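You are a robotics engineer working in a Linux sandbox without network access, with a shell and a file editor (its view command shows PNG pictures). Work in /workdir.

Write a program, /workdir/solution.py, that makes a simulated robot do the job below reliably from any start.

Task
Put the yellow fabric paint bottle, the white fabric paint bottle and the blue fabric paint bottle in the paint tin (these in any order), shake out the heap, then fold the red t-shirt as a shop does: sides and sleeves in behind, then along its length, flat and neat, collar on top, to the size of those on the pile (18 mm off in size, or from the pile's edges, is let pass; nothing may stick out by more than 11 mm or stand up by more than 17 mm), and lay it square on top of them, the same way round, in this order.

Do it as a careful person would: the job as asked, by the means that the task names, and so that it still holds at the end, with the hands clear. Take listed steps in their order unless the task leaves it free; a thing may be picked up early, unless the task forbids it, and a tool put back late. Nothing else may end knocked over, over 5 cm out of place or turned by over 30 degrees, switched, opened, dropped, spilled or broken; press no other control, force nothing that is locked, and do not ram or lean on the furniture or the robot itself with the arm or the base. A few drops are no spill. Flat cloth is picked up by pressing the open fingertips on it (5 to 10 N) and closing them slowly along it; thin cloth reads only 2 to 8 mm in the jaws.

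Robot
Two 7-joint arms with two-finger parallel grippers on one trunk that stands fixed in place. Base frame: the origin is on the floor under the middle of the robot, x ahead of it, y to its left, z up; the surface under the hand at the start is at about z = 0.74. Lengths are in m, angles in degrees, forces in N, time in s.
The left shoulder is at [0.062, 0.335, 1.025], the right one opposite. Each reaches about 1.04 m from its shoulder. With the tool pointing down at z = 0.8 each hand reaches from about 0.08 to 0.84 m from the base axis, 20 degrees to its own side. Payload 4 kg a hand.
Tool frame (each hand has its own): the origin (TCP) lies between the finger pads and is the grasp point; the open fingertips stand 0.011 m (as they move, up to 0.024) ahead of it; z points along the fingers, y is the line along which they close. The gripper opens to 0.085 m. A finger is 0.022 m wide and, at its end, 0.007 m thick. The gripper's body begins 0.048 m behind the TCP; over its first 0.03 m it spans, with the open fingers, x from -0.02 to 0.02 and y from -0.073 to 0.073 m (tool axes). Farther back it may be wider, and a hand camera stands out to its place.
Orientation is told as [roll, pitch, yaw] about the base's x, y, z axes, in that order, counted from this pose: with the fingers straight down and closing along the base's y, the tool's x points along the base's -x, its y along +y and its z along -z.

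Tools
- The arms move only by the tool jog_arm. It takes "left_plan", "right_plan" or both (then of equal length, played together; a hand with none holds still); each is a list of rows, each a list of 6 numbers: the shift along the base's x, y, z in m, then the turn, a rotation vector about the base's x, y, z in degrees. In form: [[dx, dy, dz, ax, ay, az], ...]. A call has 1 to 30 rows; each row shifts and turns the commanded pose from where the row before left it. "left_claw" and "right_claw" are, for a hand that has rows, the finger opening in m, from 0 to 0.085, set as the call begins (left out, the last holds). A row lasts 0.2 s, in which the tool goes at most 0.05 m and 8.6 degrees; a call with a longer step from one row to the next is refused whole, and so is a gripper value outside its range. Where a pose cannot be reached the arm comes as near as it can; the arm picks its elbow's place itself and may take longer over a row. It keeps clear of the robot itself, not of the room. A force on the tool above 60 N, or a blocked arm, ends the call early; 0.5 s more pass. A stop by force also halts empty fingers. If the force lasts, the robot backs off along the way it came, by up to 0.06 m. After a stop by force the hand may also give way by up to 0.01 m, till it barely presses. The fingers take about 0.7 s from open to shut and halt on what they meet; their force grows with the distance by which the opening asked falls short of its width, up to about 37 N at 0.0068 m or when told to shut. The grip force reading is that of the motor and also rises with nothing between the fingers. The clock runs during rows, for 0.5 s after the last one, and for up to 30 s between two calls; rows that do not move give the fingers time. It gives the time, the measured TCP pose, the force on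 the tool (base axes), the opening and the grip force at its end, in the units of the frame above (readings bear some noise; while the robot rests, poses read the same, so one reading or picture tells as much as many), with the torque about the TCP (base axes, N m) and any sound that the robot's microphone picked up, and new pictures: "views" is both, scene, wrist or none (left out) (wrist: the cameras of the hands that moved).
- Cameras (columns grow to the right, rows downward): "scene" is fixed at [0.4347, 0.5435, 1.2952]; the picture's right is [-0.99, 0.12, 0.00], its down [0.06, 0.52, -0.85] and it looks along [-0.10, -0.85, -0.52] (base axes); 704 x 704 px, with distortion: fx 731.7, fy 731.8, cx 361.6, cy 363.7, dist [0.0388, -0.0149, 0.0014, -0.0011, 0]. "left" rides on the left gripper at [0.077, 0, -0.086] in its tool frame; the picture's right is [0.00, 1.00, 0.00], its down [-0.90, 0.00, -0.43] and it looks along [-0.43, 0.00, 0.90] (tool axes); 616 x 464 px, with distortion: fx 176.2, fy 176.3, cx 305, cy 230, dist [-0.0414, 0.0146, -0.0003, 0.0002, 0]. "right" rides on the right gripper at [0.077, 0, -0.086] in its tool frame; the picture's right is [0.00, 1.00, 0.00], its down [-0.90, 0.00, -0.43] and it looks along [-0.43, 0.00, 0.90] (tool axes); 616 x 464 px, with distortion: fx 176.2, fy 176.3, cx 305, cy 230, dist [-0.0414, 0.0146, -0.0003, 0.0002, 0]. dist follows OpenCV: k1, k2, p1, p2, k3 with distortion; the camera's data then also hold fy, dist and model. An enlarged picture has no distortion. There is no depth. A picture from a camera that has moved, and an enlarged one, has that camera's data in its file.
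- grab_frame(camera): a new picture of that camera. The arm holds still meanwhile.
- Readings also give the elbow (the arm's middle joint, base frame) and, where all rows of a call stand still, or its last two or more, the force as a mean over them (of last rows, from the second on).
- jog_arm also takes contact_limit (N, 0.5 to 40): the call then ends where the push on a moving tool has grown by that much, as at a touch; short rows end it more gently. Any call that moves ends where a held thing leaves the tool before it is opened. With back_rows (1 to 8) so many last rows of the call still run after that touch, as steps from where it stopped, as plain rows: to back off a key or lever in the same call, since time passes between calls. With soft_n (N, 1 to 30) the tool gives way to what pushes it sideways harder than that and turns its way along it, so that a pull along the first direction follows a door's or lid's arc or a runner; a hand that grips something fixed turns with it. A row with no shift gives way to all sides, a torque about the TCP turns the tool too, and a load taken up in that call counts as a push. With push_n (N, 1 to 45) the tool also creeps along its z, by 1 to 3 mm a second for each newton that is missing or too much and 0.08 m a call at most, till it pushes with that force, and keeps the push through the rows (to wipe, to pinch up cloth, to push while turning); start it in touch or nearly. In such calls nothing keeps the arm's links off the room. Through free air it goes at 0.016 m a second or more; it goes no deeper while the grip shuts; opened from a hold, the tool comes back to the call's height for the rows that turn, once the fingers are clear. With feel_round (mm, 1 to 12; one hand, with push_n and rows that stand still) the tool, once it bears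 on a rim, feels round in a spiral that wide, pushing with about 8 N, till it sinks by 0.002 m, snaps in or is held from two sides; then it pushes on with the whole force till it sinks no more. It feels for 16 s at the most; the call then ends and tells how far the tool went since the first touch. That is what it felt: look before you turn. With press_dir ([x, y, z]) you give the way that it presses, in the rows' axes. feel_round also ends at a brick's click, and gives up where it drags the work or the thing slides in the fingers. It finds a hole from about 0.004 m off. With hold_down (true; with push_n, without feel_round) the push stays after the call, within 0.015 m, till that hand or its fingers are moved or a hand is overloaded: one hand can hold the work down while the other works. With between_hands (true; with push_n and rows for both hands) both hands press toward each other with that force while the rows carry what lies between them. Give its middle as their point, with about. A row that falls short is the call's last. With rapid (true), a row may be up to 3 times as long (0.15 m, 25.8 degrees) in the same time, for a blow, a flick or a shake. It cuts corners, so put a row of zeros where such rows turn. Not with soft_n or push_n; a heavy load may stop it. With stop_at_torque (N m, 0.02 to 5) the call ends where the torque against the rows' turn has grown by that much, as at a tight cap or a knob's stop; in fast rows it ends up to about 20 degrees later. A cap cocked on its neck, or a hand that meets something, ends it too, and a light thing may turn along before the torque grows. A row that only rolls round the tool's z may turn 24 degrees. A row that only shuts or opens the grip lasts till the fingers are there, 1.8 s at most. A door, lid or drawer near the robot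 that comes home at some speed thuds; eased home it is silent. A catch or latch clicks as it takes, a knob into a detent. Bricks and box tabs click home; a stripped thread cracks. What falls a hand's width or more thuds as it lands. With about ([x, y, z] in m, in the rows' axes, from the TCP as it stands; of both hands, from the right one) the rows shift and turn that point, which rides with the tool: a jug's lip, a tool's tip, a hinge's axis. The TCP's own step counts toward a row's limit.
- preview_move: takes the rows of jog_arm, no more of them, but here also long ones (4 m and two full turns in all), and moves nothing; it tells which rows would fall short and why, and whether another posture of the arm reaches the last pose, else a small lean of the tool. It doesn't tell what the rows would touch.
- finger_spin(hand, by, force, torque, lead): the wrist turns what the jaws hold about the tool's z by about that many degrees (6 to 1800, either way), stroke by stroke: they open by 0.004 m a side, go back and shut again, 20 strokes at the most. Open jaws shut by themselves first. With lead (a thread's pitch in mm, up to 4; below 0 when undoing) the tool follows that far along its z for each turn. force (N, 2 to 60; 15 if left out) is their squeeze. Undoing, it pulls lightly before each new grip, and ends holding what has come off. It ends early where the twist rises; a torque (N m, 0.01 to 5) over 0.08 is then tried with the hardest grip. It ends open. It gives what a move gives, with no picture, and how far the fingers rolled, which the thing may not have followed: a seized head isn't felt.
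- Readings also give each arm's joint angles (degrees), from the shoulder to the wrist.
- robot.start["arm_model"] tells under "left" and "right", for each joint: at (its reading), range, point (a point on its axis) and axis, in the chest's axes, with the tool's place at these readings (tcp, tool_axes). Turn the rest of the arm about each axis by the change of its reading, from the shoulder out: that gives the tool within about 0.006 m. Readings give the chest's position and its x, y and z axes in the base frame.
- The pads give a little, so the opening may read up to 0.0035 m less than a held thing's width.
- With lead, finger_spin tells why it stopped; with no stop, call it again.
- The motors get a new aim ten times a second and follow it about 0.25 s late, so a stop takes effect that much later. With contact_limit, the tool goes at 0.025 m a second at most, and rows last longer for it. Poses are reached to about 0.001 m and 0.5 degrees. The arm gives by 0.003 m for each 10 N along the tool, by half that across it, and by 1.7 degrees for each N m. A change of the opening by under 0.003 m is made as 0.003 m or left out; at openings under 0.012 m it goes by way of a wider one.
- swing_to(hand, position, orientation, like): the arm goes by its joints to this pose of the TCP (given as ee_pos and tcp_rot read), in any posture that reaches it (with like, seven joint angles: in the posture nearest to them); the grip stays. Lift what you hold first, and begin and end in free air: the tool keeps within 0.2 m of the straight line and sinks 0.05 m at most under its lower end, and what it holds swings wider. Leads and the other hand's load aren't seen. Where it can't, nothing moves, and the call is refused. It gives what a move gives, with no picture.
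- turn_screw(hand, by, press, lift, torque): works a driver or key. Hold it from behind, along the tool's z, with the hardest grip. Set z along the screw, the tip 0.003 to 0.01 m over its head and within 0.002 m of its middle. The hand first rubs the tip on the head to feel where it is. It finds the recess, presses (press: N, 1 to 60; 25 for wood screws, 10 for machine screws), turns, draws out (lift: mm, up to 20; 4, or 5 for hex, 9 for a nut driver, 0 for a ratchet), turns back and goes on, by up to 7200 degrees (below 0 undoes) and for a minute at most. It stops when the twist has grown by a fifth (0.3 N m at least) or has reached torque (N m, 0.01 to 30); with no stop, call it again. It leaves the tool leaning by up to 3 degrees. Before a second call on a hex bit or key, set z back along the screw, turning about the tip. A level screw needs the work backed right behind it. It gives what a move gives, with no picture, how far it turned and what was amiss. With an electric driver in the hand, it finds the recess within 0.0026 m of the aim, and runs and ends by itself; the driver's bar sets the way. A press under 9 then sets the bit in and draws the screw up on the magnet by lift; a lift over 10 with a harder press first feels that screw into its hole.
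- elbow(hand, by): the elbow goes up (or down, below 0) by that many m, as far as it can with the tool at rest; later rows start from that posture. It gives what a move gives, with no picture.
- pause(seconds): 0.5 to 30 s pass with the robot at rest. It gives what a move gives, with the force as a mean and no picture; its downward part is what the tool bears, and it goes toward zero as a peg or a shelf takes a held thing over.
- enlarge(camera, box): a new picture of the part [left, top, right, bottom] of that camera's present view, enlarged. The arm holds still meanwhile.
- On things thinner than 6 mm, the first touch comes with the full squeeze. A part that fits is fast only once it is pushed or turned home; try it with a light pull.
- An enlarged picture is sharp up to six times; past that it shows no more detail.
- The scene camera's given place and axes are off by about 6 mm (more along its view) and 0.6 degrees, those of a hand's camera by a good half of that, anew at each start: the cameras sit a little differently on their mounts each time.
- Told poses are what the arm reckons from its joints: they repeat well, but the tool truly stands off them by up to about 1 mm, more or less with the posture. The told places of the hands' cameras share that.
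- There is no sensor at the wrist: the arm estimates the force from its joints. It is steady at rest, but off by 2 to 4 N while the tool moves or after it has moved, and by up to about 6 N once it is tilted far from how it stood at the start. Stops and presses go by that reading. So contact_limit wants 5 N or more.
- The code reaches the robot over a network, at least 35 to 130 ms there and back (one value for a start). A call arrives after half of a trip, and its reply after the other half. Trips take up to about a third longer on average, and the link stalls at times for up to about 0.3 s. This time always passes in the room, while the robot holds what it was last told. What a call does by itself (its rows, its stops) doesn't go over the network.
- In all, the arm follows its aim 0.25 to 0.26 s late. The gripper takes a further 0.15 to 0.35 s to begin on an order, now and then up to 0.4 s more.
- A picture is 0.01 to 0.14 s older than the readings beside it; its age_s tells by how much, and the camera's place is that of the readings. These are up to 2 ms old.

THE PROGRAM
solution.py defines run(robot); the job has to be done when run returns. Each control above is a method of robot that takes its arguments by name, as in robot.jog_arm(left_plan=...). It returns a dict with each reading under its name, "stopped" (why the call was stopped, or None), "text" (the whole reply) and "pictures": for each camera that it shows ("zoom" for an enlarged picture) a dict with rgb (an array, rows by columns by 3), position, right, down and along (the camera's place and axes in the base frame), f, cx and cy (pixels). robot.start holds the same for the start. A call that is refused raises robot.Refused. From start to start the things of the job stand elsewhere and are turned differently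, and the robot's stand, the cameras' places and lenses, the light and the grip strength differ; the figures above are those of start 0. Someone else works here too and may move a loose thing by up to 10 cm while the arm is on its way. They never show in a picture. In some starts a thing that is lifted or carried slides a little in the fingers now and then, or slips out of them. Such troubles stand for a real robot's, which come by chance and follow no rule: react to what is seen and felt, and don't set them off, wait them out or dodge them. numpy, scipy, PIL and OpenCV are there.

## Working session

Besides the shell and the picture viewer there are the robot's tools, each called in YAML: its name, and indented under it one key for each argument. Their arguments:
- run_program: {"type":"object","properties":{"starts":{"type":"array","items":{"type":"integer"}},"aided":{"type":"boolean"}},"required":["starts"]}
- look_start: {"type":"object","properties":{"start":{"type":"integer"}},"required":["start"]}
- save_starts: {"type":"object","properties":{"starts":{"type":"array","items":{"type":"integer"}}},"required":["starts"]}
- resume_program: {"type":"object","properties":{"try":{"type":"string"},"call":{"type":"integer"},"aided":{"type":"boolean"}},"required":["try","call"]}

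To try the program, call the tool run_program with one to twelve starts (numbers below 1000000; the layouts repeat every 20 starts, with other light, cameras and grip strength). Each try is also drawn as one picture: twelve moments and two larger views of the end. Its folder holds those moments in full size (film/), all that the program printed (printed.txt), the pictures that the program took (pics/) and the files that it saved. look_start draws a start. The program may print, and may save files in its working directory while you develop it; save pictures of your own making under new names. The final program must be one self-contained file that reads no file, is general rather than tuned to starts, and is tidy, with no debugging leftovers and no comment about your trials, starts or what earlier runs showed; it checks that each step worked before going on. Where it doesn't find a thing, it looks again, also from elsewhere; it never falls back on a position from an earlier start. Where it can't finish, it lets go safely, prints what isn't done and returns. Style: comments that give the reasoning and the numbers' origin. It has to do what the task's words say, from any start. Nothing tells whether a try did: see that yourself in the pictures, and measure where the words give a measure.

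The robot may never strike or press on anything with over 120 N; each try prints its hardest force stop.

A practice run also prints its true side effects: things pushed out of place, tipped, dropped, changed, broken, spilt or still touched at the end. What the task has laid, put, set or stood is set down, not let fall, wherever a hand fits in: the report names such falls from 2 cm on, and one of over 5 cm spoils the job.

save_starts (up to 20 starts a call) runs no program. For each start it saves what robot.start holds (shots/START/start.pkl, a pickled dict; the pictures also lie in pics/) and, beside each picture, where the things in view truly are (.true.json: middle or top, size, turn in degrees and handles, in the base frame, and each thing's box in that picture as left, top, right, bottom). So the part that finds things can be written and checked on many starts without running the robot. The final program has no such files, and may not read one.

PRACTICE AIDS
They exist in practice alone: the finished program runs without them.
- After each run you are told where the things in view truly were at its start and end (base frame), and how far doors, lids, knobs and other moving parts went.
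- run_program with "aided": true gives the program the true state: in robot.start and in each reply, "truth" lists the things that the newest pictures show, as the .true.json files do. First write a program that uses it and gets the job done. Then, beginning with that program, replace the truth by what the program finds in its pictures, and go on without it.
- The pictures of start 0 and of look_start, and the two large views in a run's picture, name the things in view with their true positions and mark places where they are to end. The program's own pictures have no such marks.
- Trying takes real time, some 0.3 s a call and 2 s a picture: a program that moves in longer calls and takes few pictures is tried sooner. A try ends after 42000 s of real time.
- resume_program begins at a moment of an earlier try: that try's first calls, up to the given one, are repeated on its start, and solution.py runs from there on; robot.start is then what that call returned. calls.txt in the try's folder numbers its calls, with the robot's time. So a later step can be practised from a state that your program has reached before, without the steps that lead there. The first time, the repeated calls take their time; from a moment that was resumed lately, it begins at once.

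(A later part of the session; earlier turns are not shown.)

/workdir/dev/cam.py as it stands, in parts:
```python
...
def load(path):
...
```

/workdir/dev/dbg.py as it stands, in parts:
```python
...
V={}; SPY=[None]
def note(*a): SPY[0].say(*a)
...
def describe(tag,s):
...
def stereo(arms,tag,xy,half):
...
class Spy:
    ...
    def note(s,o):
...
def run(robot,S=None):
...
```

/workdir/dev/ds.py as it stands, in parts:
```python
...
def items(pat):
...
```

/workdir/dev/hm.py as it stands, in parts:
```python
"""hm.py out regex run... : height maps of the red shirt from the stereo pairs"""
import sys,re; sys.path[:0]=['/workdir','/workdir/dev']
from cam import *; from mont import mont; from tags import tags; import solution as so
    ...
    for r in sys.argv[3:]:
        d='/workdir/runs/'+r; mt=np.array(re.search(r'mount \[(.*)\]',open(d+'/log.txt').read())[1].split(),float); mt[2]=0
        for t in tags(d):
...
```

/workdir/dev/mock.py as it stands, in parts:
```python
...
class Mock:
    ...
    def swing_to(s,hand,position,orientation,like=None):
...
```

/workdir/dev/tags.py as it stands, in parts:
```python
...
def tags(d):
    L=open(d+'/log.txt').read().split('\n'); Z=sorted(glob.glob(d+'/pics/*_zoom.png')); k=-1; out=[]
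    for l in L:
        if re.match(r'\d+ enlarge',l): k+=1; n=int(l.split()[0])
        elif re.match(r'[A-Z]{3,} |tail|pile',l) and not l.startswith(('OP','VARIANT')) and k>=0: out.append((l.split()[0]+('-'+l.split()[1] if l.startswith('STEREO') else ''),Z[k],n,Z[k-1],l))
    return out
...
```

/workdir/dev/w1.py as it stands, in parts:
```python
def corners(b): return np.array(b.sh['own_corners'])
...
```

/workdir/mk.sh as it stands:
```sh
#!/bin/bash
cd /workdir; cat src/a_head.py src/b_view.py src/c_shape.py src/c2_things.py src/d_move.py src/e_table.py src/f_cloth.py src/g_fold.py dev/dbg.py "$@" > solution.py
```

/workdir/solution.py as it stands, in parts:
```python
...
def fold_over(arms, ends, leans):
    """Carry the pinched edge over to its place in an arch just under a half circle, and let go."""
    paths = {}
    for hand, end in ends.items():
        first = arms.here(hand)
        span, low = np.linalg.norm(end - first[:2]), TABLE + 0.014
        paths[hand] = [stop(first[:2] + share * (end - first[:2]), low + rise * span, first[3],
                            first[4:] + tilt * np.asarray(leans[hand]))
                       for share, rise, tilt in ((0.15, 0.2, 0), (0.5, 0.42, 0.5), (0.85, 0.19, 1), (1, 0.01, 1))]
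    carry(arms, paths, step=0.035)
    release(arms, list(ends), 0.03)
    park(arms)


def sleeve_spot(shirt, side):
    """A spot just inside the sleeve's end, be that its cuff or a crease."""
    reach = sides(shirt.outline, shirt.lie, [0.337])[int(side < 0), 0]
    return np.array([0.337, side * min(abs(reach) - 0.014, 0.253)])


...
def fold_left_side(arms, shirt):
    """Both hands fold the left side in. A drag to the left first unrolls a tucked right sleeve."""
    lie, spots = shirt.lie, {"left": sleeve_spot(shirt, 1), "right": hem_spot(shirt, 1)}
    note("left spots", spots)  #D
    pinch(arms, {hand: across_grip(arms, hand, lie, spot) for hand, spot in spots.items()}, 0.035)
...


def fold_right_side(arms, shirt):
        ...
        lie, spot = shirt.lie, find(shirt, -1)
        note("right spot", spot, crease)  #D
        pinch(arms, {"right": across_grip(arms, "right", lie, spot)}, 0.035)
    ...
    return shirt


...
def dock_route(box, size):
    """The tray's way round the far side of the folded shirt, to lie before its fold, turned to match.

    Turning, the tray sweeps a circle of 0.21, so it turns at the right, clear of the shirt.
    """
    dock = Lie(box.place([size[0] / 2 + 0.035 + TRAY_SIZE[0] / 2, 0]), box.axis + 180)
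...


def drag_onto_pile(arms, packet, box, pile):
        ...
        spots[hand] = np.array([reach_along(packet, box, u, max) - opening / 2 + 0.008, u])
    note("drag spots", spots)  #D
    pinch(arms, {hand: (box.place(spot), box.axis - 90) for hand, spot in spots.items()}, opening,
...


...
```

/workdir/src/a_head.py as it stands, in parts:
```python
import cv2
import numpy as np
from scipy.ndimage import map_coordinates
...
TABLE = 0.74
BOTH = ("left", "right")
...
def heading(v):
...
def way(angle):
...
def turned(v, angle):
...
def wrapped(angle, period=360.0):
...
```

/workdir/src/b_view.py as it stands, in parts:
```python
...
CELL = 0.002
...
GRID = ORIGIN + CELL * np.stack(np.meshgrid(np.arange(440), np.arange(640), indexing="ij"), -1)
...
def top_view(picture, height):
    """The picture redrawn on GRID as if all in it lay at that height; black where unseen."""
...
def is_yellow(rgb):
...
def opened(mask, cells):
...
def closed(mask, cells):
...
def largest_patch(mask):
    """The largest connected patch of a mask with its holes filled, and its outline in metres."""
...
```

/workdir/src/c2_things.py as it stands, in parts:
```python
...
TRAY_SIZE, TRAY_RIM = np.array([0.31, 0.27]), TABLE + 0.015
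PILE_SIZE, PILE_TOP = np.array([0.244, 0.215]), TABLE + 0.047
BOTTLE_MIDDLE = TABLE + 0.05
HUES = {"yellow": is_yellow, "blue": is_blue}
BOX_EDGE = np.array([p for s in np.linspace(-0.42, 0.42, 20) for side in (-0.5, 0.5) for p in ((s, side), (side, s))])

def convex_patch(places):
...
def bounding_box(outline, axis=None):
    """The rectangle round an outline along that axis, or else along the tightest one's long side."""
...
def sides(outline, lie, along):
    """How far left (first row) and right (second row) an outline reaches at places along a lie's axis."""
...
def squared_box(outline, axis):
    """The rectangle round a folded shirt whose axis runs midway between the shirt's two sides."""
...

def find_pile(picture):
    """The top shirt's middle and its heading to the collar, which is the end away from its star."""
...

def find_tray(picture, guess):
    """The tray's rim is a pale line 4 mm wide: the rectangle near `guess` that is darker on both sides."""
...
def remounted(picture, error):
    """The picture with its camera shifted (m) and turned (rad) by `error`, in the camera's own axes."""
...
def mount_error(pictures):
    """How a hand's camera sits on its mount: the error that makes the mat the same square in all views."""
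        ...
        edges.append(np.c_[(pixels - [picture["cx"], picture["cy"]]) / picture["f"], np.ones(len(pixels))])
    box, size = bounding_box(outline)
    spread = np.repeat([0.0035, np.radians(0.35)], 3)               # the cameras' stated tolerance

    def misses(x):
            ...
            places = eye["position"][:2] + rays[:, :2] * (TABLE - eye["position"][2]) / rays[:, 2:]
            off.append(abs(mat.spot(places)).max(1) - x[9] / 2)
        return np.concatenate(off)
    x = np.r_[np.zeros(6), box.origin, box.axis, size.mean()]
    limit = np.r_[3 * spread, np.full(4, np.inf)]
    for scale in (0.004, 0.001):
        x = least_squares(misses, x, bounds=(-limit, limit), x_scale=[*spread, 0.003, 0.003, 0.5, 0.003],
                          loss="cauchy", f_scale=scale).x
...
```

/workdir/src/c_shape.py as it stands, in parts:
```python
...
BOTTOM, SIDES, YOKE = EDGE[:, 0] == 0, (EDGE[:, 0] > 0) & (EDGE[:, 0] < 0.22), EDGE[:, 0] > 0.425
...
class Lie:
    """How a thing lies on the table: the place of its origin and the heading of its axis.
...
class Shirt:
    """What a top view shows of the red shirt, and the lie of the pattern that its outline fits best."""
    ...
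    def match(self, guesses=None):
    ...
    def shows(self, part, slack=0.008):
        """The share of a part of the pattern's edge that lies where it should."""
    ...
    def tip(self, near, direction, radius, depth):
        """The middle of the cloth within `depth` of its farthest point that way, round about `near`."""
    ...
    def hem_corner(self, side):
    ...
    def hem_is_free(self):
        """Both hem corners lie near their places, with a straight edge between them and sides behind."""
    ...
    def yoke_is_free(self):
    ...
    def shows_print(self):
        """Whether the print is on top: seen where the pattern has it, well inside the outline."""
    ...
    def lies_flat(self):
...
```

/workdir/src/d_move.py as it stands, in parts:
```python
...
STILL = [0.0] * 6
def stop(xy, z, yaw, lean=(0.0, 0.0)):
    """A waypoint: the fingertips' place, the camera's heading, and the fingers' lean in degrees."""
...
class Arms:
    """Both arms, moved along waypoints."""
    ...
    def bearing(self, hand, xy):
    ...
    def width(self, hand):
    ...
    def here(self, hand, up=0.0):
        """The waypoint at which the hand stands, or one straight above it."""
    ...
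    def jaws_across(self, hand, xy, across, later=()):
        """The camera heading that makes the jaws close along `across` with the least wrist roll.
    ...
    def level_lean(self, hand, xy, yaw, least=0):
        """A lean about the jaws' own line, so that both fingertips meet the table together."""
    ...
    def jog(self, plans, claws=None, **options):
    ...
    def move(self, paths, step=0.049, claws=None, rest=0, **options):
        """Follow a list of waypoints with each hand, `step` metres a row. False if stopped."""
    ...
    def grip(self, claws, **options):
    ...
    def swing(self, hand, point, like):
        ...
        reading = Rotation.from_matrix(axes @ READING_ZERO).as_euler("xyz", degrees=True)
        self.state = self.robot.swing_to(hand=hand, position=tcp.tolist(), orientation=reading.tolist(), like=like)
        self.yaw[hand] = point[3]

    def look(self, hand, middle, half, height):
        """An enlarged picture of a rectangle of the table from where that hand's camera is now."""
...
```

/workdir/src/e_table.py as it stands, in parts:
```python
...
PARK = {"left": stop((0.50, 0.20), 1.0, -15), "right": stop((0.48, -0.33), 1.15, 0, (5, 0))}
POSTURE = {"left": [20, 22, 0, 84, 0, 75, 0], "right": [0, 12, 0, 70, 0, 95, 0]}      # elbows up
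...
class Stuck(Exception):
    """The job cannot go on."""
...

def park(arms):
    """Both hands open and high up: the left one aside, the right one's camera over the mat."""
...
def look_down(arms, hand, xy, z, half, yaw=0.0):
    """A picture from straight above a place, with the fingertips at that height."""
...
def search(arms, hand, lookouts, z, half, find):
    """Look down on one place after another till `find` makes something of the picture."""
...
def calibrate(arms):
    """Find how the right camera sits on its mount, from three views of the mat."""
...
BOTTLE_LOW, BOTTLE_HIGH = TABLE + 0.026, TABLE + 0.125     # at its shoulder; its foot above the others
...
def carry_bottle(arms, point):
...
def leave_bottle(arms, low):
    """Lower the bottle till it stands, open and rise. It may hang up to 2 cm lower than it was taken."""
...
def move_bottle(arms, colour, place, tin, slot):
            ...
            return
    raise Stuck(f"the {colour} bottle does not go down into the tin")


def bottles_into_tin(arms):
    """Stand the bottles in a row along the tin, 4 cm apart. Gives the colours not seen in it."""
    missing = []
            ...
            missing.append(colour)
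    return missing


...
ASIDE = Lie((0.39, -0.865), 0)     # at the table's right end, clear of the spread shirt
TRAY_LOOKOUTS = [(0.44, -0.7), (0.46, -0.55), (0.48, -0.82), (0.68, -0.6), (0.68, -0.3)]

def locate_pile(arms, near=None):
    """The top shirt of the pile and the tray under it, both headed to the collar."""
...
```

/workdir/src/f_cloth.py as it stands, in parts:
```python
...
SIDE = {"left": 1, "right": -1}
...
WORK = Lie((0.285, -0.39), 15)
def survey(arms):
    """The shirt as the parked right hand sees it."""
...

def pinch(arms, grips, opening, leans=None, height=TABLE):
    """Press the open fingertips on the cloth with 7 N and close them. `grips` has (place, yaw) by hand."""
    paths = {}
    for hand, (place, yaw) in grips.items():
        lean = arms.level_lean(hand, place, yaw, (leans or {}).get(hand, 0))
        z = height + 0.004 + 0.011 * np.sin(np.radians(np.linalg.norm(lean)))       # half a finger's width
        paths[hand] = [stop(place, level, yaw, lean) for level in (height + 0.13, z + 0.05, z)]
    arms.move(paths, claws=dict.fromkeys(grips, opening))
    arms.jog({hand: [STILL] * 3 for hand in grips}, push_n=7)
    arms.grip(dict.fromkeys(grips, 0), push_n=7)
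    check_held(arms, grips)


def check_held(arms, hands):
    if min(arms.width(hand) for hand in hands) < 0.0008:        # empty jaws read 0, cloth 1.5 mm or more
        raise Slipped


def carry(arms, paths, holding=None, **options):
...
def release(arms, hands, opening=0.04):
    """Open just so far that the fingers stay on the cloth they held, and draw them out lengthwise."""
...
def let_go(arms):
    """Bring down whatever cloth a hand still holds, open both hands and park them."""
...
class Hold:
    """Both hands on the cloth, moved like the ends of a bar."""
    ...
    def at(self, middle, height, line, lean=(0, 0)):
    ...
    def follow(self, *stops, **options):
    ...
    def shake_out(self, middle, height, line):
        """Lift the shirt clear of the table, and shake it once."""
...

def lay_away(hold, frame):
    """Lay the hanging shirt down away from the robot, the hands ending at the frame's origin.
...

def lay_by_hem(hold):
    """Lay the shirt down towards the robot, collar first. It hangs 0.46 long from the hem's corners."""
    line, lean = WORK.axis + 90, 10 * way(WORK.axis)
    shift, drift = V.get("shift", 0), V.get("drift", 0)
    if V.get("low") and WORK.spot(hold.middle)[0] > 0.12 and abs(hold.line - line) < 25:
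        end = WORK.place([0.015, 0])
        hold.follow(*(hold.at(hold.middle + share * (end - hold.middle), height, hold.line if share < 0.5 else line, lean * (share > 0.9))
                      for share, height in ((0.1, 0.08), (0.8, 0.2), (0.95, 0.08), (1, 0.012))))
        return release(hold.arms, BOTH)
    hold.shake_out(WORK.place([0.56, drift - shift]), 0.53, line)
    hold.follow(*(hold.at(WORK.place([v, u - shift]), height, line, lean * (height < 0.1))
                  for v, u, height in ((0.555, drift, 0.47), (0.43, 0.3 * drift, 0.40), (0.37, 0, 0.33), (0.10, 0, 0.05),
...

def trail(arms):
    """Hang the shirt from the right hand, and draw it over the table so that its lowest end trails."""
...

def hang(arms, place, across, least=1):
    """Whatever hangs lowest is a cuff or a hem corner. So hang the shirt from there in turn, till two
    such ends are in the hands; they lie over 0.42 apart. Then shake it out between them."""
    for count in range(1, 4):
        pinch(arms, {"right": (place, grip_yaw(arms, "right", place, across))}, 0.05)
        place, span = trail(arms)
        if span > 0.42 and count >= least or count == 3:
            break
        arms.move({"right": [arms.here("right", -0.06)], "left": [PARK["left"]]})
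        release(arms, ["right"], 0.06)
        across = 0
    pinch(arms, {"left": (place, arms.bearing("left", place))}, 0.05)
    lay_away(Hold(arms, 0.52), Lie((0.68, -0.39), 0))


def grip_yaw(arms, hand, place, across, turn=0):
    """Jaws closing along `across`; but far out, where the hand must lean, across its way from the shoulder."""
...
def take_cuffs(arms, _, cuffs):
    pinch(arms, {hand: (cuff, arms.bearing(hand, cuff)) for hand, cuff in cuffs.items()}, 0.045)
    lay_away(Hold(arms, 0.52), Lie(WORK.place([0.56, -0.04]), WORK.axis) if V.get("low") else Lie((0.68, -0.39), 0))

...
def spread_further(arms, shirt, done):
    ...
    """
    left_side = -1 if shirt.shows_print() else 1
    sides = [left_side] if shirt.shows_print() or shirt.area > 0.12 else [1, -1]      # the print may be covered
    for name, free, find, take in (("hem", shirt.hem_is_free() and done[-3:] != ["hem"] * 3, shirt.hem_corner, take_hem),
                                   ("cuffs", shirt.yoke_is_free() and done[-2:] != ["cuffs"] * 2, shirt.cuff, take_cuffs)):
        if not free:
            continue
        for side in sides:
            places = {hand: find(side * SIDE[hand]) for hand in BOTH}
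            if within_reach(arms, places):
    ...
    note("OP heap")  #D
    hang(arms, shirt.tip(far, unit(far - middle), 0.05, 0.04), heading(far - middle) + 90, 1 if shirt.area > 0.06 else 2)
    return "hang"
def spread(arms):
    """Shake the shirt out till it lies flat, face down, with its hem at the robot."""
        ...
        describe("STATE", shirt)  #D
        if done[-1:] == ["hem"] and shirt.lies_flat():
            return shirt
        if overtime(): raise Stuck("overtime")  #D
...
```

```bash
cd /workdir; cp -r src src_013; python3 - <<'EOF'
import re
def sub(path, old, new):
    s=open(path).read(); assert s.count(old)==1,(path,old[:60],s.count(old)); open(path,'w').write(s.replace(old,new))
def between(path,a,b,new):
    s=open(path).read(); i=s.index(a); j=s.index(b,i) if b else len(s); open(path,'w').write(s[:i]+new+s[j:])

p='src/c2_things.py'
sub(p,'BOTTLE_MIDDLE = TABLE + 0.05\n','BOTTLE_MIDDLE = TABLE + 0.05\nMAT_SIDE = 0.4175\n')
between(p,'def find_pile','def find_tray','''def find_pile(picture, is_cloth, height):
    """The top shirt's middle and its heading to the collar, which is the end away from its star."""
    view = top_view(picture, height)
    outline = largest_patch(opened(closed(is_cloth(view), 1), 2))[1]
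    patch = convex_patch(outline)
    star = GRID[is_yellow(view) & patch]
    if len(star) < 50 or abs(patch.sum() * CELL ** 2 / PILE_SIZE.prod() - 0.95) > 0.25:
        return None
    return squared_box(outline, heading(GRID[patch].mean(0) - star.mean(0)))[0]


''')
sub(p,'    box, size = bounding_box(outline)\n    spread','    box = bounding_box(outline)[0]\n    spread')
sub(p,'max(1) - x[9] / 2)','max(1) - MAT_SIDE / 2)')
sub(p,'np.r_[np.zeros(6), box.origin, box.axis, size.mean()]','np.r_[np.zeros(6), box.origin, box.axis]')
sub(p,'np.full(4, np.inf)','np.full(3, np.inf)')
sub(p,'0.003, 0.003, 0.5, 0.003]','0.003, 0.003, 0.5]')

p='src/d_move.py'
sub(p,'''        self.state = self.robot.swing_to(hand=hand, position=tcp.tolist(), orientation=reading.tolist(), like=like)
        self.yaw[hand] = point[3]
''','''        with suppress(self.robot.Refused):                      # the arm then keeps its posture
            self.state = self.robot.swing_to(hand=hand, position=tcp.tolist(), orientation=reading.tolist(), like=like)
            self.yaw[hand] = point[3]
''')
sub('src/a_head.py','import cv2\n','from contextlib import suppress\n\nimport cv2\n')

p='src/e_table.py'
sub(p,'''    raise Stuck(f"the {colour} bottle does not go down into the tin")
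''','''    carry_bottle(arms, stop(bottle.origin, BOTTLE_HIGH, yaw))
    leave_bottle(arms, stop(bottle.origin, BOTTLE_LOW - 0.003, yaw))      # back where it stood
''')
between(p,'def locate_pile',None,'''class Tray:
    """The tray under the pile, headed to the collars. It is slid aside, up to the folded shirt, and back."""

    def __init__(self, arms):
        self.arms, self.expected = arms, []
        self.lie = self.pile = self.home = None

    def locate(self):
        def find(picture):
            for is_cloth, height in ((is_green, PILE_TOP), (is_red, PILE_TOP + PACKET_TOP)):
                pile = find_pile(picture, is_cloth, height)
                for guess in [pile] * (pile is not None) + self.expected * (is_cloth is is_red):
                    lie = find_tray(picture, guess)
                    if lie:
                        return pile or lie, lie
            return None
        found = search(self.arms, "right", [lie.origin for lie in self.expected] + TRAY_LOOKOUTS, 1.08, 0.27, find)
        if found is None:
            raise Stuck("the pile is not to be seen")
        note("pile", *[(lie.origin.round(4), round(lie.axis, 1)) for lie in found])  #D
        self.pile, self.lie = found
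        self.expected = [self.lie]

    def slide(self, route):
        """Slide it through a list of lies by the rim at the collar end, where the pile leaves most room."""
        def rim(x, y, axis):
            return stop([x, y] + (TRAY_SIZE[0] / 2 - 0.002) * way(axis), TABLE + 0.007, axis + 90)
        arms = self.arms
        lies = np.array([[*lie.origin, wrapped(lie.axis + 80) - 80] for lie in [self.lie] + route])
        first = rim(*lies[0])
        arms.move({"right": [first + [0, 0, 0.15, 0, 0, 0], first + [0, 0, 0.015, 0, 0, 0]]}, claws={"right": 0.026})
        if arms.move({"right": [first]}, contact_limit=8) and arms.grip({"right": 0}) and arms.width("right") > 0.002:
            self.home, self.expected = self.home or self.lie, route[-1:]
            arms.move({"right": [rim(*lie) for a, b in zip(lies, lies[1:])
                                 for lie in np.linspace(a, b, int(abs(a[2] - b[2]) / 10) + 2)[1:]]}, step=0.04)
        arms.grip({"right": 0.022})
        arms.move({"right": [arms.here("right", 0.13)]})

    def bring(self, route):
        """Slide it along the route, and on from wherever it stays behind."""
        for _ in range(5):
            self.locate()
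            gaps = np.array([[np.linalg.norm(lie.origin - self.lie.origin), abs(wrapped(lie.axis - self.lie.axis))]
                             for lie in route])
            if (gaps[-1] < [0.015, 5]).all():
                return
            self.slide(route[(gaps @ [1, 0.002]).argmin():])    # a degree moves the rim by 2 mm
        raise Stuck("the tray does not slide to its place")
''')

p='src/f_cloth.py'
between(p,'def pinch(','def check_held','''def pinch(arms, grips, opening, leans=None, height=TABLE):
    """Press the open fingertips on the cloth with 7 N and close them. `grips` has (place, yaw) by hand."""
    paths = {}
    for hand, (place, yaw) in grips.items():
        lean = arms.level_lean(hand, place, yaw, (leans or {}).get(hand, 0))
        z = height + 0.004 + 0.011 * np.sin(np.radians(np.linalg.norm(lean)))       # half a finger's width
        paths[hand] = [stop(place, level, yaw, lean) for level in (height + 0.13, z + 0.05, z)]
    arms.move(paths, claws=dict.fromkeys(grips, opening))
    if max(np.linalg.norm((arms.here(hand) - path[-1])[:3]) for hand, path in paths.items()) > 0.03:
        raise Slipped
    if height > TABLE + 0.02:                                   # on the tray the cloth's height is not known
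        arms.move({hand: [arms.here(hand, TABLE + 0.005 - height)] for hand in grips}, contact_limit=6)
    arms.jog({hand: [STILL] * 3 for hand in grips}, push_n=7)
    arms.grip(dict.fromkeys(grips, 0), push_n=7)
    check_held(arms, grips)


''')
between(p,'def lay_by_hem','def trail','''def lay_by_hem(hold):
    """Lay the shirt down towards the robot, collar first. It hangs 0.46 long from the hem's corners."""
    line, lean = WORK.axis + 90, 10 * way(WORK.axis)
    hold.shake_out(WORK.place([0.56, 0]), 0.53, line)
    hold.follow(*(hold.at(WORK.place([v, 0]), height, line, lean * (height < 0.1))
                  for v, height in ((0.555, 0.47), (0.43, 0.40), (0.37, 0.33), (0.10, 0.05), (0.05, 0.022),
                                    (0.02, 0.014))))
    release(hold.arms, BOTH)


''')
between(p,'def hang(','def grip_yaw','''def hang(arms, place, across, least=1):
    """Whatever hangs lowest is a cuff or a hem corner. So hang the shirt from there in turn, till two
    such ends are in the hands; they lie over 0.41 apart. Then shake it out between them."""
    for count in range(1, 5):
        pinch(arms, {"right": (place, grip_yaw(arms, "right", place, across))}, 0.05)
        place, span = trail(arms)
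        if span > 0.41 and count >= least or count == 4:
            break
        arms.move({"right": [arms.here("right", -0.06)], "left": [PARK["left"]]})
        release(arms, ["right"], 0.06)
        across = 0
    pinch(arms, {"left": (place, arms.bearing("left", place))}, 0.05)
    lay_away(Hold(arms, 0.52))


''')
between(p,'def lay_away','def lay_by_hem','''def lay_away(hold):
    """Lay the hanging shirt down away from the robot, as far out as both hands reach.

    It hangs 0.34 long between the cuffs; 6 cm of dragging turn its lower end out behind.
    """
    y = WORK.origin[1]
    hold.shake_out(np.array([0.28, y]), 0.42, 90)
    hold.follow(*(hold.at(np.array([x, y]), height, 90)
                  for x, height in ((0.29, 0.34), (0.39, 0.30), (0.64, 0.05), (0.68, 0.014))))
    release(hold.arms, BOTH)


''')
sub(p,'''lay_away(Hold(arms, 0.52), Lie(WORK.place([0.56, -0.04]), WORK.axis) if V.get("low") else Lie((0.68, -0.39), 0))''','lay_away(Hold(arms, 0.52))')
between(p,'    left_side = -1 if shirt.shows_print()','        if not free:','''    left_side = -1 if shirt.shows_print() else 1
    chest_seen = shirt.shows_print() or shirt.area > 0.12 or shirt.area > 0.09 and shirt.shows(YOKE, 0.014) > 0.9
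    # A hem that lies rolled under stays so when it is taken again; hanging free, it unrolls.
    hem_helps = done[-3:] != ["hem"] * 3 and (done[-1:] != ["hem"] or shirt.shows(BOTTOM, 0.014) > 0.85)
    for name, free, find, take in (("hem", hem_helps and shirt.hem_is_free(), shirt.hem_corner, take_hem),
                                   ("cuffs", done[-2:] != ["cuffs"] * 2 and shirt.yoke_is_free(), shirt.cuff, take_cuffs)):
''')
sub(p,'        for side in sides:\n','        for side in [left_side] if chest_seen else [1, -1]:\n')
sub(p,'1 if shirt.area > 0.06 else 2)','1 if shirt.area > 0.06 else 3)')
sub(p,'''        if done[-1:] == ["hem"] and shirt.lies_flat():
''','''        if (shirt.lies_flat() and np.linalg.norm(shirt.lie.origin - WORK.origin) < 0.04
                and abs(wrapped(shirt.lie.axis - WORK.axis)) < 7):
''')
sub('src/c2_things.py','BOTTLE_MIDDLE = ','PACKET_TOP = 0.02                  # a folded shirt\'s thickness\nBOTTLE_MIDDLE = ')
EOF
cat > src/g_fold.py <<'EOF'
# ---------------------------------------------------------------- folding

GATHER = 0.016                     # closing the jaws draws the whole shirt this far towards them
# The pile is 0.215 wide. The half with the hem is made narrower, so that the other half covers it.
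HEM_WIDTH, YOKE_WIDTH = 0.2, 0.215
STATIONS = np.arange(0.05, 0.42, 0.03)       # where the width is measured, from the hem up


def fold_over(arms, ends, leans):
    """Carry the pinched edge over to its place in an arch just under a half circle, and let go."""
    paths = {}
    for hand, end in ends.items():
        first = arms.here(hand)
        span, low = np.linalg.norm(end - first[:2]), TABLE + 0.014
        paths[hand] = [stop(first[:2] + share * (end - first[:2]), low + rise * span, first[3],
                            first[4:] + tilt * np.asarray(leans[hand]))
                       for share, rise, tilt in ((0.15, 0.2, 0), (0.5, 0.42, 0.5), (0.85, 0.19, 1), (1, 0.01, 1))]
    carry(arms, paths, step=0.035)
    release(arms, list(ends), 0.03)
    park(arms)


def sleeve_spot(shirt, side):
    """A spot just inside the sleeve's end, be that its cuff or a crease."""
    reach = sides(shirt.outline, shirt.lie, [0.337])[int(side < 0), 0]
    return np.array([0.337, side * min(abs(reach) - 0.014, 0.253)])


def hem_spot(shirt, side):
    """A spot that has a finger's width of cloth between it and the hem."""
    return shirt.lie.spot(shirt.hem_corner(side)) + [0.022, -0.01 * side]


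def across_grip(arms, hand, lie, spot):
    return lie.place(spot), arms.jaws_across(hand, lie.place(spot), lie.axis + 90)


def mirrored(spot, crease):
    """Where a spot comes to lie; never nearer the hem than 3 cm, lest the flap's corner stick out."""
    return np.array([max(spot[0], 0.028), 2 * crease - spot[1]])


def refit(arms, lie):
    shirt = survey(arms).match([lie])
    describe("FOLD", shirt)  #D
    return shirt


def fold_left_side(arms, shirt):
    """Both hands fold the left side in, one by the sleeve and one by the hem."""
    lie, spots = shirt.lie, {"left": sleeve_spot(shirt, 1), "right": hem_spot(shirt, 1)}
    note("left spots", spots)  #D
    pinch(arms, {hand: across_grip(arms, hand, lie, spot) for hand, spot in spots.items()}, 0.035)
    crease = (HEM_WIDTH + YOKE_WIDTH) / 4 + GATHER
    fold_over(arms, {hand: lie.place(mirrored(spot, crease)) for hand, spot in spots.items()},
              {"left": (0, 0), "right": 35 * way(lie.axis + 90)})         # the right hand leans out of the way
    shirt = refit(arms, Lie(lie.place([0, GATHER / 2]), lie.axis))
    if abs(sides(shirt.outline, shirt.lie, STATIONS)[0] - YOKE_WIDTH / 2).max() > 0.025:
        raise Slipped
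    return shirt


def fold_right_part(arms, shirt, spot, stations, width, lean):
    """The right hand alone folds in a part of the right side; the left one does not reach there."""
    lie = shirt.lie
    crease = sides(shirt.outline, lie, stations)[0].mean() - width - GATHER
    note("right spot", spot, crease)  #D
    pinch(arms, {"right": across_grip(arms, "right", lie, spot)}, 0.035)
    fold_over(arms, {"right": lie.place(mirrored(spot, crease))}, {"right": -lean * way(lie.axis + 90)})
    shirt = refit(arms, lie)
    if np.ptp(sides(shirt.outline, shirt.lie, stations), axis=0).min() > width + 0.03:
        raise Slipped
    return shirt


def fold_right_hem(arms, shirt):
    return fold_right_part(arms, shirt, hem_spot(shirt, -1), STATIONS[:2], HEM_WIDTH, 26)


def fold_right_sleeve(arms, shirt):
    return fold_right_part(arms, shirt, sleeve_spot(shirt, -1), STATIONS[-4:], YOKE_WIDTH, 35)


def reach_along(outline, lie, u, bound, width=0.005):
    """How far an outline goes along a lie's axis, at `u` beside it."""
    spots = lie.spot(outline)
    return bound(spots[abs(spots[:, 1] - u) < width, 0], default=np.nan)


def lower_half(arms, strip, lie):
    """How the half with the hem lies once the other half is lifted, which draws it along a little."""
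    outline = Shirt(top_view(arms.look("right", lie.place([0.04, 0]), 0.15, TABLE), TABLE + 0.005)).outline
    beside = np.linspace(-0.07, 0.07, 8)
    hem = np.array([reach_along(outline, lie, u, min) for u in beside])
    shift = np.median(sides(outline, lie, STATIONS[:3])[1] - sides(strip.outline, lie, STATIONS[:3])[1])
    note("HEM", hem.round(3), round(shift, 4), sides(outline, lie, STATIONS[:3]).round(3).tolist())  #D
    if not (abs(hem - 0.02) < 0.05).all() or abs(shift) > 0.025:          # the hem is hidden
        return Lie(lie.place([GATHER, 0]), lie.axis)
    slope, offset = np.polyfit(beside, hem, 1)
    turn = np.clip(-(slope + shift / 0.23) / 2, -0.07, 0.07)    # by the hem's slant and by its swing about the fold
    return Lie(lie.place([offset, shift - turn * STATIONS[1]]), lie.axis + np.degrees(turn))


def fold_lengthwise(arms, shirt):
    """Take the shoulders and lay the collar on the hem, the neck's tips level with it."""
    edges = sides(shirt.outline, shirt.lie, STATIONS)
    if abs(np.ptp(edges, axis=0) - YOKE_WIDTH).max() > 0.035:
        raise Untidy
    slope, offset = np.polyfit(STATIONS, edges.mean(0), 1)
    lie = Lie(shirt.lie.place([0, offset]), shirt.lie.axis + np.degrees(slope))
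    neck, spots = reach_along(shirt.outline, lie, 0, max, 0.09), {}
    for hand, edge in zip(BOTH, sides(shirt.outline, lie, [0.40])[:, 0]):
        u = edge - 0.022 * SIDE[hand]
        spots[hand] = np.array([reach_along(shirt.outline, lie, u, max) - V.get("ci", 0.012), u])
    note("STRIP", lie.origin.round(3), round(lie.axis, 1), sides(shirt.outline, lie, STATIONS).round(3).tolist(), neck, spots)  #D
    # One finger stands beyond the shoulder and one on the flap, so that the jaws take all layers.
    pinch(arms, {hand: (lie.place(spot), lie.axis - 90) for hand, spot in spots.items()}, V.get("cw", 0.05),
          {"left": 28, "right": -10})
    first = {hand: arms.here(hand) for hand in BOTH}
    leans = {"left": turned([4, -26], lie.axis), "right": turned([15, 14], lie.axis)}     # the wrists apart
    carry(arms, {hand: [stop(lie.place(spot - [back, 0]), TABLE + height, first[hand][3],
                             first[hand][4:] + tilt * (leans[hand] - first[hand][4:]))
                        for back, height, tilt in ((0.015, 0.105, 0), (0.08, 0.15, 0.3), (0.27, 0.15, 1))]
                 for hand, spot in spots.items()}, step=0.04, rest=1)
    lie = lower_half(arms, shirt, lie)
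    ends = {hand: np.array([neck - spot[0] + V.get("short", 0.003), spot[1] + 0.004 * SIDE[hand]]) for hand, spot in spots.items()}
    carry(arms, {hand: [stop(lie.place(end + [ahead, 0]), TABLE + height, first[hand][3], leans[hand])
                        for ahead, height in ((0.07, 0.12), (0.02, 0.047), (0, 0.022))]
                 for hand, end in ends.items()}, step=0.035)
    release(arms, BOTH, 0.03)
    park(arms)
    return Packet(arms, Lie(lie.place([PILE_SIZE[0] / 2, 0]), lie.axis), TABLE)


class Packet:
    """The folded shirt from straight above, and the rectangle round it, headed to its fold."""

    def __init__(self, arms, expected, ground):
        self.shirt = Shirt(top_view(look_down(arms, "right", expected.origin, 1.08, 0.19), ground + 0.015))
        if self.shirt.area < 0.6 * PILE_SIZE.prod():
            raise Untidy
        self.outline = self.shirt.outline
        self.box, self.size = squared_box(self.outline, expected.axis)
        note("PACKET", self.box.origin.round(3), round(self.box.axis, 1), self.size.round(3), self.sticks_out().round(3), self.faults())  #D

    def sticks_out(self):
        """For each edge: how far its outermost point stands beyond the outer third of its run."""
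        shares = np.linspace(-0.42, 0.42, 15)
        runs = abs(np.r_[sides(self.outline, self.box, shares * self.size[0]),
                         sides(self.outline, Lie(self.box.origin, self.box.axis + 90), shares * self.size[1])])
        return np.repeat(self.size[::-1] - CELL, 2) / 2 - np.percentile(runs, 67, axis=1)

    def faults(self, goal=None):
        """What is amiss by the task's measures, less 1 or 2 mm for the camera."""
        star = self.box.spot(GRID[is_yellow(self.shirt.view) & self.shirt.mask])
        found = {"is not of the pile's size": abs(self.size - PILE_SIZE).max() > 0.017,
                 "has a part that sticks out": self.sticks_out().max() > 0.01,
                 "does not have its front on top": len(star) < 200 or abs(star[:, 1].mean()) > 0.025}
        if goal:
            spots = goal.spot(self.outline)
            found["is not square on the pile"] = abs(abs([spots.min(0), spots.max(0)] / (PILE_SIZE / 2)) * PILE_SIZE / 2
                                                     - PILE_SIZE / 2).max() > 0.016
        return [fault for fault, present in found.items() if present]


def attempt(arms, step, shirt):
    """Do a folding step; again if the cloth slips and is left much as it lay."""
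    for _ in range(3):
        try:
            return step(arms, shirt)
        except Slipped:
            note("SLIPPED")  #D
            let_go(arms)
            before, shirt = shirt, refit(arms, shirt.lie)
            if (before.mask ^ shirt.mask).sum() * CELL ** 2 > 0.015:      # a tenth of the shirt
                break
    raise Untidy


def fold(arms):
    """Shake the shirt out and fold it. If it comes out untidy, all that is done anew."""
    for spare in (2, 1, 0):
        try:
            shirt = spread(arms)
            for step in (fold_left_side, *(fold_right_hem, fold_right_sleeve)[::V.get("order", 1)]):
                shirt = attempt(arms, step, shirt)
            packet = attempt(arms, fold_lengthwise, shirt)
            stereo(arms, "packet", packet.box.origin, 0.17)  #D
            if V.get("lenient") and packet.size.max() < 0.28: return packet  #D
            if not packet.faults() or not spare and packet.size.max() < 0.28:
                return packet
        except Untidy:
            note("UNTIDY")  #D
        park(arms)
    raise Stuck("it does not fold neatly")


# ---------------------------------------------------------------- onto the pile

def dock_route(packet):
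    """The tray's way round the far side of the folded shirt, to lie before its fold, turned to match.

    Turning, the tray sweeps a circle of 0.21, so it turns at the right, clear of the shirt.
    """
    dock = Lie(packet.box.place([packet.size[0] / 2 + 0.035 + TRAY_SIZE[0] / 2, 0]), packet.box.axis + 180)
    return [ASIDE, Lie((0.42, -0.79), 0), Lie((0.48, -0.75), -120), Lie((0.59, -0.73), -120), Lie((0.707, -0.525), -120),
            Lie((0.79, -0.38), -120), Lie(dock.place([-0.05, 0]), dock.axis), dock]


def drag_onto_pile(arms, packet, goal):
    """Draw the folded shirt onto the pile by its fold.

    The hands go so high that it hardly rubs the pile's top shirt, yet its collar end stays down,
    which keeps the flaps in. Then they come down in an arc, as it settles from that end on.
    """
    box, spots = packet.box, {}
    for hand, edge in zip(BOTH, sides(packet.outline, box, [0.08])[:, 0]):
        u = edge - 0.025 * SIDE[hand]
        spots[hand] = np.array([reach_along(packet.outline, box, u, max) - 0.007, u])
    note("drag spots", spots)  #D
    pinch(arms, {hand: (box.place(spot), box.axis - 90) for hand, spot in spots.items()}, 0.03,
          {"left": 20, "right": -10}, TABLE + 0.002)
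    paths, ramp = {}, V.get("ramp", 0.145)
    for hand, spot in spots.items():
        first, turn = arms.here(hand), wrapped(goal.axis - box.axis)
        paths[hand] = [arms.here(hand, 0.035), stop(box.place(spot + [0.03, 0]), PILE_TOP + 0.04, first[3], first[4:])]
        paths[hand] += [stop(goal.place(spot - [back + V.get("back", 0.005), 0]), PILE_TOP + height, first[3] + turn, first[4:])
                        for back, height in ((0.17, ramp), (0.09, ramp), (0.04, 0.075), (0.012, 0.035), (0, 0.014))]
    carry(arms, paths, step=0.03)
    release(arms, BOTH, 0.035)
    park(arms)


def lay_on_pile(arms, packet, pile):
    """Gives what is amiss with the shirt as it lies in the end."""
    goal = Lie(pile.origin, pile.axis + 180)
    with suppress(Untidy):
        for _ in range(3):
            packet = Packet(arms, packet.box, TABLE)
            if packet.size.max() > 0.28:
                break
            try:
                drag_onto_pile(arms, packet, goal)
                laid = Packet(arms, goal, PILE_TOP)
                note("LAID", goal.spot(laid.box.origin).round(3), round(laid.box.axis - goal.axis, 1), goal.spot(laid.outline).min(0).round(3), goal.spot(laid.outline).max(0).round(3), laid.faults(goal))  #D
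                stereo(arms, "laid", goal.origin, 0.19)  #D
                return laid.faults(goal)
            except Slipped:
                note("SLIPPED")  #D
                let_go(arms)
    return ["slipped on its way to the pile"]


def back_onto_mat(arms, tray):
    """Lift the shirt off the tray by its near end, and let it down as a heap before the robot."""
    for _ in range(4):
        park(arms)
        shirt = survey(arms)
        if not (abs(tray.spot(shirt.points)) < TRAY_SIZE / 2 + 0.01).all(1).any():
            return
        place = shirt.tip(WORK.origin, -way(WORK.axis), 1, 0.04)
        try:
            pinch(arms, {"right": (place, arms.bearing("right", place))}, 0.03, height=PILE_TOP + 0.04)
            yaw, heap = arms.here("right")[3], WORK.place([0.08, 0])
            carry(arms, {"right": [stop(place, 1.15, yaw), stop(heap, 1.3, yaw), stop(heap, TABLE + 0.06, yaw)]})
            release(arms, ["right"], 0.06)
        except Slipped:
            let_go(arms)
    raise Stuck("it does not come off the tray to be folded anew")


def shirt_onto_pile(arms, tray):
    tray.bring([ASIDE])
    park(arms)
    calibrate(arms)
    for spare in (1, 0):
        packet = fold(arms)
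        route = dock_route(packet)
        tray.bring(route)
        faults = lay_on_pile(arms, packet, tray.pile)
        if V.get("lenient") and not V.get("takeoff"): return  #D
        if V.get("takeoff"): faults = ["test"]  #D
        if not faults:
            return
        if spare:
            back_onto_mat(arms, tray.lie)
            tray.bring(route[::-1])
            park(arms)
            if V.get("takeoff"): raise Stuck("test")  #D
    raise Stuck("it " + " and ".join(faults))


def tray_home(arms, tray):
    """Back to where it stood, turning over the middle of the table's right half."""
    if tray.home:
        tray.bring([Lie((0.56, -0.5), WORK.axis + 180), Lie((0.47, -0.66), tray.home.axis), tray.home])
        stereo(arms, "home", tray.home.origin, 0.19)  #D


def job(robot):
    arms = Arms(robot)
    tray = Tray(arms)
    for hand in BOTH:
        arms.swing(hand, PARK[hand], POSTURE[hand])
    for aim, step in (("The bottles are not all in the tin", lambda: bottles_into_tin(arms)),
                      ("The red shirt is not folded and laid on the pile as asked", lambda: shirt_onto_pile(arms, tray)),
                      ("The tray is not back in its place", lambda: tray_home(arms, tray))):
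        try:
            step()
        except (Stuck, robot.Refused) as reason:
            print(f"{aim}: {reason}.")
            note(f"{aim}: {reason}.")  #D
            let_go(arms)
        park(arms)
EOF
python3 - <<'EOF'
def sub(path, old, new):
    s=open(path).read(); assert s.count(old)==1,(path,old[:60],s.count(old)); open(path,'w').write(s.replace(old,new))
p='/workdir/src/e_table.py'
sub(p,'''def park(arms):''','''class Untidy(Exception):
    """The shirt has not come to lie as the fold wants it."""


def park(arms):''')
sub(p,'''4 cm apart. Gives the colours not seen in it."""''','''4 cm apart."""''')
sub(p,'''    return missing
''','''    if missing:
        raise Stuck("not seen in it: " + ", ".join(missing))
''')
p='/workdir/src/g_fold.py'
sub(p,'''            found["is not square on the pile"] = abs(abs([spots.min(0), spots.max(0)] / (PILE_SIZE / 2)) * PILE_SIZE / 2
                                                     - PILE_SIZE / 2).max() > 0.016
''','''            found["is not square on the pile"] = abs([-spots.min(0), spots.max(0)] - PILE_SIZE / 2).max() > 0.016
''')
EOF
cat > dev/w7.py <<'EOF'
VARIANTS={41:dict(lenient=1,order=1),
 42:dict(lenient=1,order=1,cw=0.04,ci=0.008,ramp=0.13),
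 49:dict(lenient=1,order=-1,takeoff=1),
 56:dict(lenient=1,order=1,ramp=0.16),
 50:dict(lenient=1,order=-1,cw=0.04,ci=0.008),
 53:dict(lenient=1,order=1,short=0.008)}
EOF
./mk.sh dev/w7.py; python3 -c "import solution"; cat dev/cam.py
```

```text
import numpy as np,cv2,pickle,json
def project(p,P):
    P=np.asarray(P,float)-np.asarray(p['position'])
    z=P@np.asarray(p['along']); zz=np.where(z>1e-3,z,1e-3)
    x=P@np.asarray(p['right'])/zz; y=P@np.asarray(p['down'])/zz
    d=p.get('dist')
    bad=z<=1e-3
    if d is not None and len(d):
        k1,k2,p1,p2,k3=d; r2=x*x+y*y; bad=bad|(r2>6)
        f=1+k1*r2+k2*r2*r2+k3*r2**3
        x,y=x*f+2*p1*x*y+p2*(r2+2*x*x),y*f+p1*(r2+2*y*y)+2*p2*x*y
    uv=np.stack([p['cx']+p['f']*x,p['cy']+p.get('fy',p['f'])*y],-1)
    uv[bad]=-1e4
    return uv
def topview(p,z=0.74,xr=(0.15,1.05),yr=(-1.1,0.35),res=0.0012,grid=True):
    xs=np.arange(xr[1],xr[0],-res); ys=np.arange(yr[1],yr[0],-res)
    X,Y=np.meshgrid(xs,ys,indexing='ij')
    uv=project(p,np.stack([X,Y,np.full_like(X,z)],-1)).astype(np.float32)
    im=cv2.remap(np.ascontiguousarray(p['rgb'][:,:,::-1]),uv[...,0],uv[...,1],cv2.INTER_CUBIC)
    if grid:
        for x in np.arange(np.ceil(xr[0]*10),xr[1]*10):
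            for y in np.arange(np.ceil(yr[0]*10),yr[1]*10):
                c=(int((yr[1]-y/10)/res),int((xr[1]-x/10)/res)); cv2.drawMarker(im,c,(255,255,0),0,6,1)
            cv2.putText(im,'%.1f'%(x/10),(2,int((xr[1]-x/10)/res)),0,0.4,(255,255,0),1)
        for y in np.arange(np.ceil(yr[0]*10),yr[1]*10):
            cv2.putText(im,'%.1f'%(y/10),(int((yr[1]-y/10)/res)-12,12),0,0.4,(255,255,0),1)
    return im
def load(path):
    p=json.load(open(path[:-4]+'.json')); p['rgb']=cv2.imread(path)[:,:,::-1].copy(); return p
```

```bash
cd /workdir; python3 - <<'EOF'
def between(path,a,b,new):
    s=open(path).read(); i=s.index(a); j=s.index(b,i) if b else len(s); open(path,'w').write(s[:i]+new+s[j:])
p='src/g_fold.py'
between(p,'def fold(arms):','# ---------------------------------------------------------------- onto the pile','''def fold(arms):
    """Shake the shirt out and fold it. None if it has not come to a packet."""
    with suppress(Untidy):
        shirt = spread(arms)
        for step in (fold_left_side, *(fold_right_hem, fold_right_sleeve)[::V.get("order", 1)]):
            shirt = attempt(arms, step, shirt)
        packet = attempt(arms, fold_lengthwise, shirt)
        stereo(arms, "packet", packet.box.origin, 0.17)  #D
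        return packet
    note("UNTIDY")  #D
    return None


''')
between(p,'def shirt_onto_pile','def tray_home','''def shirt_onto_pile(arms, tray):
    """What comes out untidy is shaken out and folded anew, twice at the most."""
    tray.bring([ASIDE])
    park(arms)
    calibrate(arms)
    for spare in (2, 1, 0):
        park(arms)
        packet, faults = fold(arms), ["does not fold neatly"]
        if V.get("lenient") and packet: spare = 0  #D
        if packet is None or spare and packet.faults():
            continue
        route = dock_route(packet)
        tray.bring(route)
        faults = lay_on_pile(arms, packet, tray.pile)
        if V.get("takeoff"): faults, spare = ["test"], 1  #D
        if not faults:
            return
        if spare:
            back_onto_mat(arms, tray.lie)
            tray.bring(route[::-1])
        if V.get("lenient"): break  #D
    raise Stuck("it " + " and ".join(faults))


''')
between(p,'class Packet:','    def sticks_out','''class Packet:
    """The folded shirt from straight above, and the rectangle round it, headed to its fold."""

    def __init__(self, arms, expected, ground):
        self.shirt = Shirt(top_view(look_down(arms, "right", expected.origin, 1.08, 0.19), ground + 0.015))
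        self.outline = self.shirt.outline
        if self.shirt.area < 0.6 * PILE_SIZE.prod():
            raise Untidy
        self.box, self.size = squared_box(self.outline, expected.axis)
        note("PACKET", self.box.origin.round(3), round(self.box.axis, 1), self.size.round(3), self.sticks_out().round(3), self.faults())  #D
        if self.size.max() > 0.28:                              # wider than the tray
            raise Untidy

''')
s=open(p).read()
s=s.replace('''            if packet.size.max() > 0.28:
                break
''','')
open(p,'w').write(s)
p='src/e_table.py'
between(p,'    def locate(self):','        found = search','''    def find(self, picture):
        """The pile and the tray. Under the red shirt the tray is also sought where it was left."""
        for is_cloth, height in ((is_green, PILE_TOP), (is_red, PILE_TOP + PACKET_TOP)):
            pile = find_pile(picture, is_cloth, height)
            lie = pile and find_tray(picture, pile)
            if lie:
                return pile, lie
        lie = self.expected and find_tray(picture, self.expected)
        return lie and (lie, lie)

    def locate(self):
        lookouts = ([self.expected.origin] if self.expected else []) + TRAY_LOOKOUTS
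''')
s=open(p).read()
s=s.replace('search(self.arms, "right", [lie.origin for lie in self.expected] + TRAY_LOOKOUTS, 1.08, 0.27, find)','search(self.arms, "right", lookouts, 1.08, 0.27, self.find)')
s=s.replace('''        self.arms, self.expected = arms, []
        self.lie = self.pile = self.home = None''','''        self.arms = arms
        self.lie = self.pile = self.home = self.expected = None''').replace('self.expected = [self.lie]','self.expected = self.lie').replace('self.home or self.lie, route[-1:]','self.home or self.lie, route[-1]')
open(p,'w').write(s)
EOF
./mk.sh dev/w7.py
cat > dev/x2.py <<'EOF'
import sys,re; sys.path[:0]=['/workdir','/workdir/dev']
from cam import *; from tags import tags; import solution as so
so.note=print
for r in('013_start22','013_start26','013_start31'):
    d='/workdir/runs/'+r; L=open(d+'/log.txt').read(); mt=np.array(re.search(r'mount \[(.*)\]',L)[1].split(),float); mt[2]=0
    T=tags(d); pile=None
    for t in T:
        p=so.remounted(load(t[1]),mt); so.look_down=lambda *a:p
        if t[0]=='pile':
            tr=so.Tray(None); f=tr.find(p); pile=f[0]; print('pile',[(l.origin.round(4),round(l.axis,1)) for l in f])
        if t[0]=='PACKET': so.Packet(None,so.WORK,so.TABLE)
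        if t[0]=='LAID':
            g=so.Lie(pile.origin,pile.axis+180); k=so.Packet(None,g,so.PILE_TOP); print(k.faults(g), (so.is_yellow(k.shirt.view)&k.shirt.mask).sum())
            p=so.remounted(load(sorted(__import__('glob').glob(d+'/pics/*_zoom.png'))[sorted(__import__('glob').glob(d+'/pics/*_zoom.png')).index(t[1])+3]),mt)
            print('red pile',[(l.origin.round(4),round(l.axis,1)) for l in so.Tray(None).find(p)])
    print(*[l for l in L.split('\n') if 'true shirt tray' in l or 'true folded' in l][-8:],sep='\n')
    # mount
    Z=sorted(__import__('glob').glob(d+'/pics/*_zoom.png')); k=Z.index([t for t in T if t[0]=='STATE'][0][1]); print(so.mount_error([load(f) for f in Z[k-3:k]]).round(4), mt)
EOF
python3 dev/x2.py
```

```text
pile [(array([ 0.4177, -0.7251]), np.float64(12.5)), (array([ 0.423 , -0.7238]), np.float64(11.7))]
pile [(array([ 0.3831, -0.8619]), np.float64(1.0)), (array([ 0.3884, -0.8606]), np.float64(-0.1))]
PACKET [ 0.398 -0.362] 13.8 [0.238 0.224] [0.002 0.003 0.007 0.001] []
pile [(array([ 0.383 , -0.8617]), np.float64(0.7)), (array([ 0.3883, -0.861 ]), np.float64(-0.1))]
pile [(array([ 0.704 , -0.2979]), np.float64(-164.8)), (array([ 0.7006, -0.3019]), np.float64(-165.8))]
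PACKET [ 0.694 -0.302] 15.1 [0.232 0.223] [0.001 0.002 0.003 0.001] []
['is not square on the pile'] 795
red pile [(array([ 0.695 , -0.3014]), np.float64(-165.0)), (array([ 0.703 , -0.3027]), np.float64(-166.0))]
      true folded green t-shirt [0.802, -0.382] 149.0
      true shirt tray [0.8, -0.387] 149.0
      true folded green t-shirt [0.704, -0.298] 105.0
      true shirt tray [0.7, -0.3] 104.0
      true folded green t-shirt [0.706, -0.299] 104.0
      true shirt tray [0.701, -0.301] 104.0
      true folded green t-shirt [0.712, -0.298] 104.0
      true folded green t-shirt [0.713, -0.297] 104.0
[ 0.007   0.0024 -0.0079 -0.0023  0.0003 -0.0033] [ 0.0069  0.      0.     -0.0021  0.     -0.0025]
pile [(array([ 0.433 , -0.6855]), np.float64(-1.9)), (array([ 0.4357, -0.6822]), np.float64(-2.7))]
pile [(array([ 0.3849, -0.8729]), np.float64(2.0)), (array([ 0.3882, -0.8702]), np.float64(0.9))]
PACKET [ 0.378 -0.371] 18.4 [0.25  0.225] [0.002 0.001 0.006 0.001] []
pile [(array([ 0.3851, -0.8728]), np.float64(1.9)), (array([ 0.3885, -0.8701]), np.float64(0.9))]
pile [(array([ 0.6806, -0.2624]), np.float64(-159.6)), (array([ 0.676 , -0.2651]), np.float64(-160.7))]
PACKET [ 0.682 -0.26 ] 19.3 [0.247 0.228] [0.001 0.001 0.005 0.003] []
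[] 861
red pile [(array([ 0.6819, -0.2599]), np.float64(-160.7)), (array([ 0.6752, -0.2652]), np.float64(-160.9))]
      true folded green t-shirt [0.679, -0.264] 109.0
      true shirt tray [0.675, -0.266] 109.0
      true folded green t-shirt [0.719, -0.265] 98.0
      true shirt tray [0.675, -0.267] 109.0
      true folded green t-shirt [0.718, -0.265] 98.0
      true shirt tray [0.438, -0.678] -92.0
      true folded green t-shirt [0.397, -0.664] -103.0
      true shirt tray [0.438, -0.679] -93.0
[ 0.002   0.001   0.0028  0.0007  0.0032 -0.0007] [ 0.002   0.0017  0.      0.0008  0.0032 -0.0007]
pile [(array([ 0.4234, -0.7556]), np.float64(6.7)), (array([ 0.4234, -0.7516]), np.float64(5.9))]
pile [(array([ 0.389 , -0.8612]), np.float64(0.3)), (array([ 0.3903, -0.8565]), np.float64(-0.0))]
PACKET [ 0.413 -0.368] 13.6 [0.257 0.233] [0.002 0.002 0.012 0.005] ["is not of the pile's size", 'has a part that sticks out']
pile [(array([ 0.3891, -0.8613]), np.float64(0.3)), (array([ 0.3904, -0.8567]), np.float64(-0.2))]
pile [(array([ 0.7231, -0.2906]), np.float64(-165.6)), (array([ 0.7144, -0.2913]), np.float64(-166.6))]
PACKET [ 0.712 -0.289] 12.6 [0.252 0.235] [0.007 0.004 0.015 0.002] ["is not of the pile's size", 'has a part that sticks out']
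["is not of the pile's size", 'has a part that sticks out'] 769
red pile [(array([ 0.7141, -0.2886]), np.float64(-166.8)), (array([ 0.7161, -0.2966]), np.float64(-166.8))]
      true folded green t-shirt [0.803, -0.288] 92.0
      true folded green t-shirt [0.801, -0.289] 93.0
      true folded green t-shirt [0.802, -0.289] 93.0
      true shirt tray [0.725, -0.291] 103.0
      true folded green t-shirt [0.812, -0.286] 93.0
      true shirt tray [0.428, -0.756] -84.0
      true folded green t-shirt [0.341, -0.751] -94.0
      true folded green t-shirt [0.342, -0.751] -94.0
[ 0.0001 -0.0005  0.0078  0.0016 -0.0007 -0.0012] [ 0.0001 -0.0013  0.      0.0016 -0.0007 -0.0012]
```

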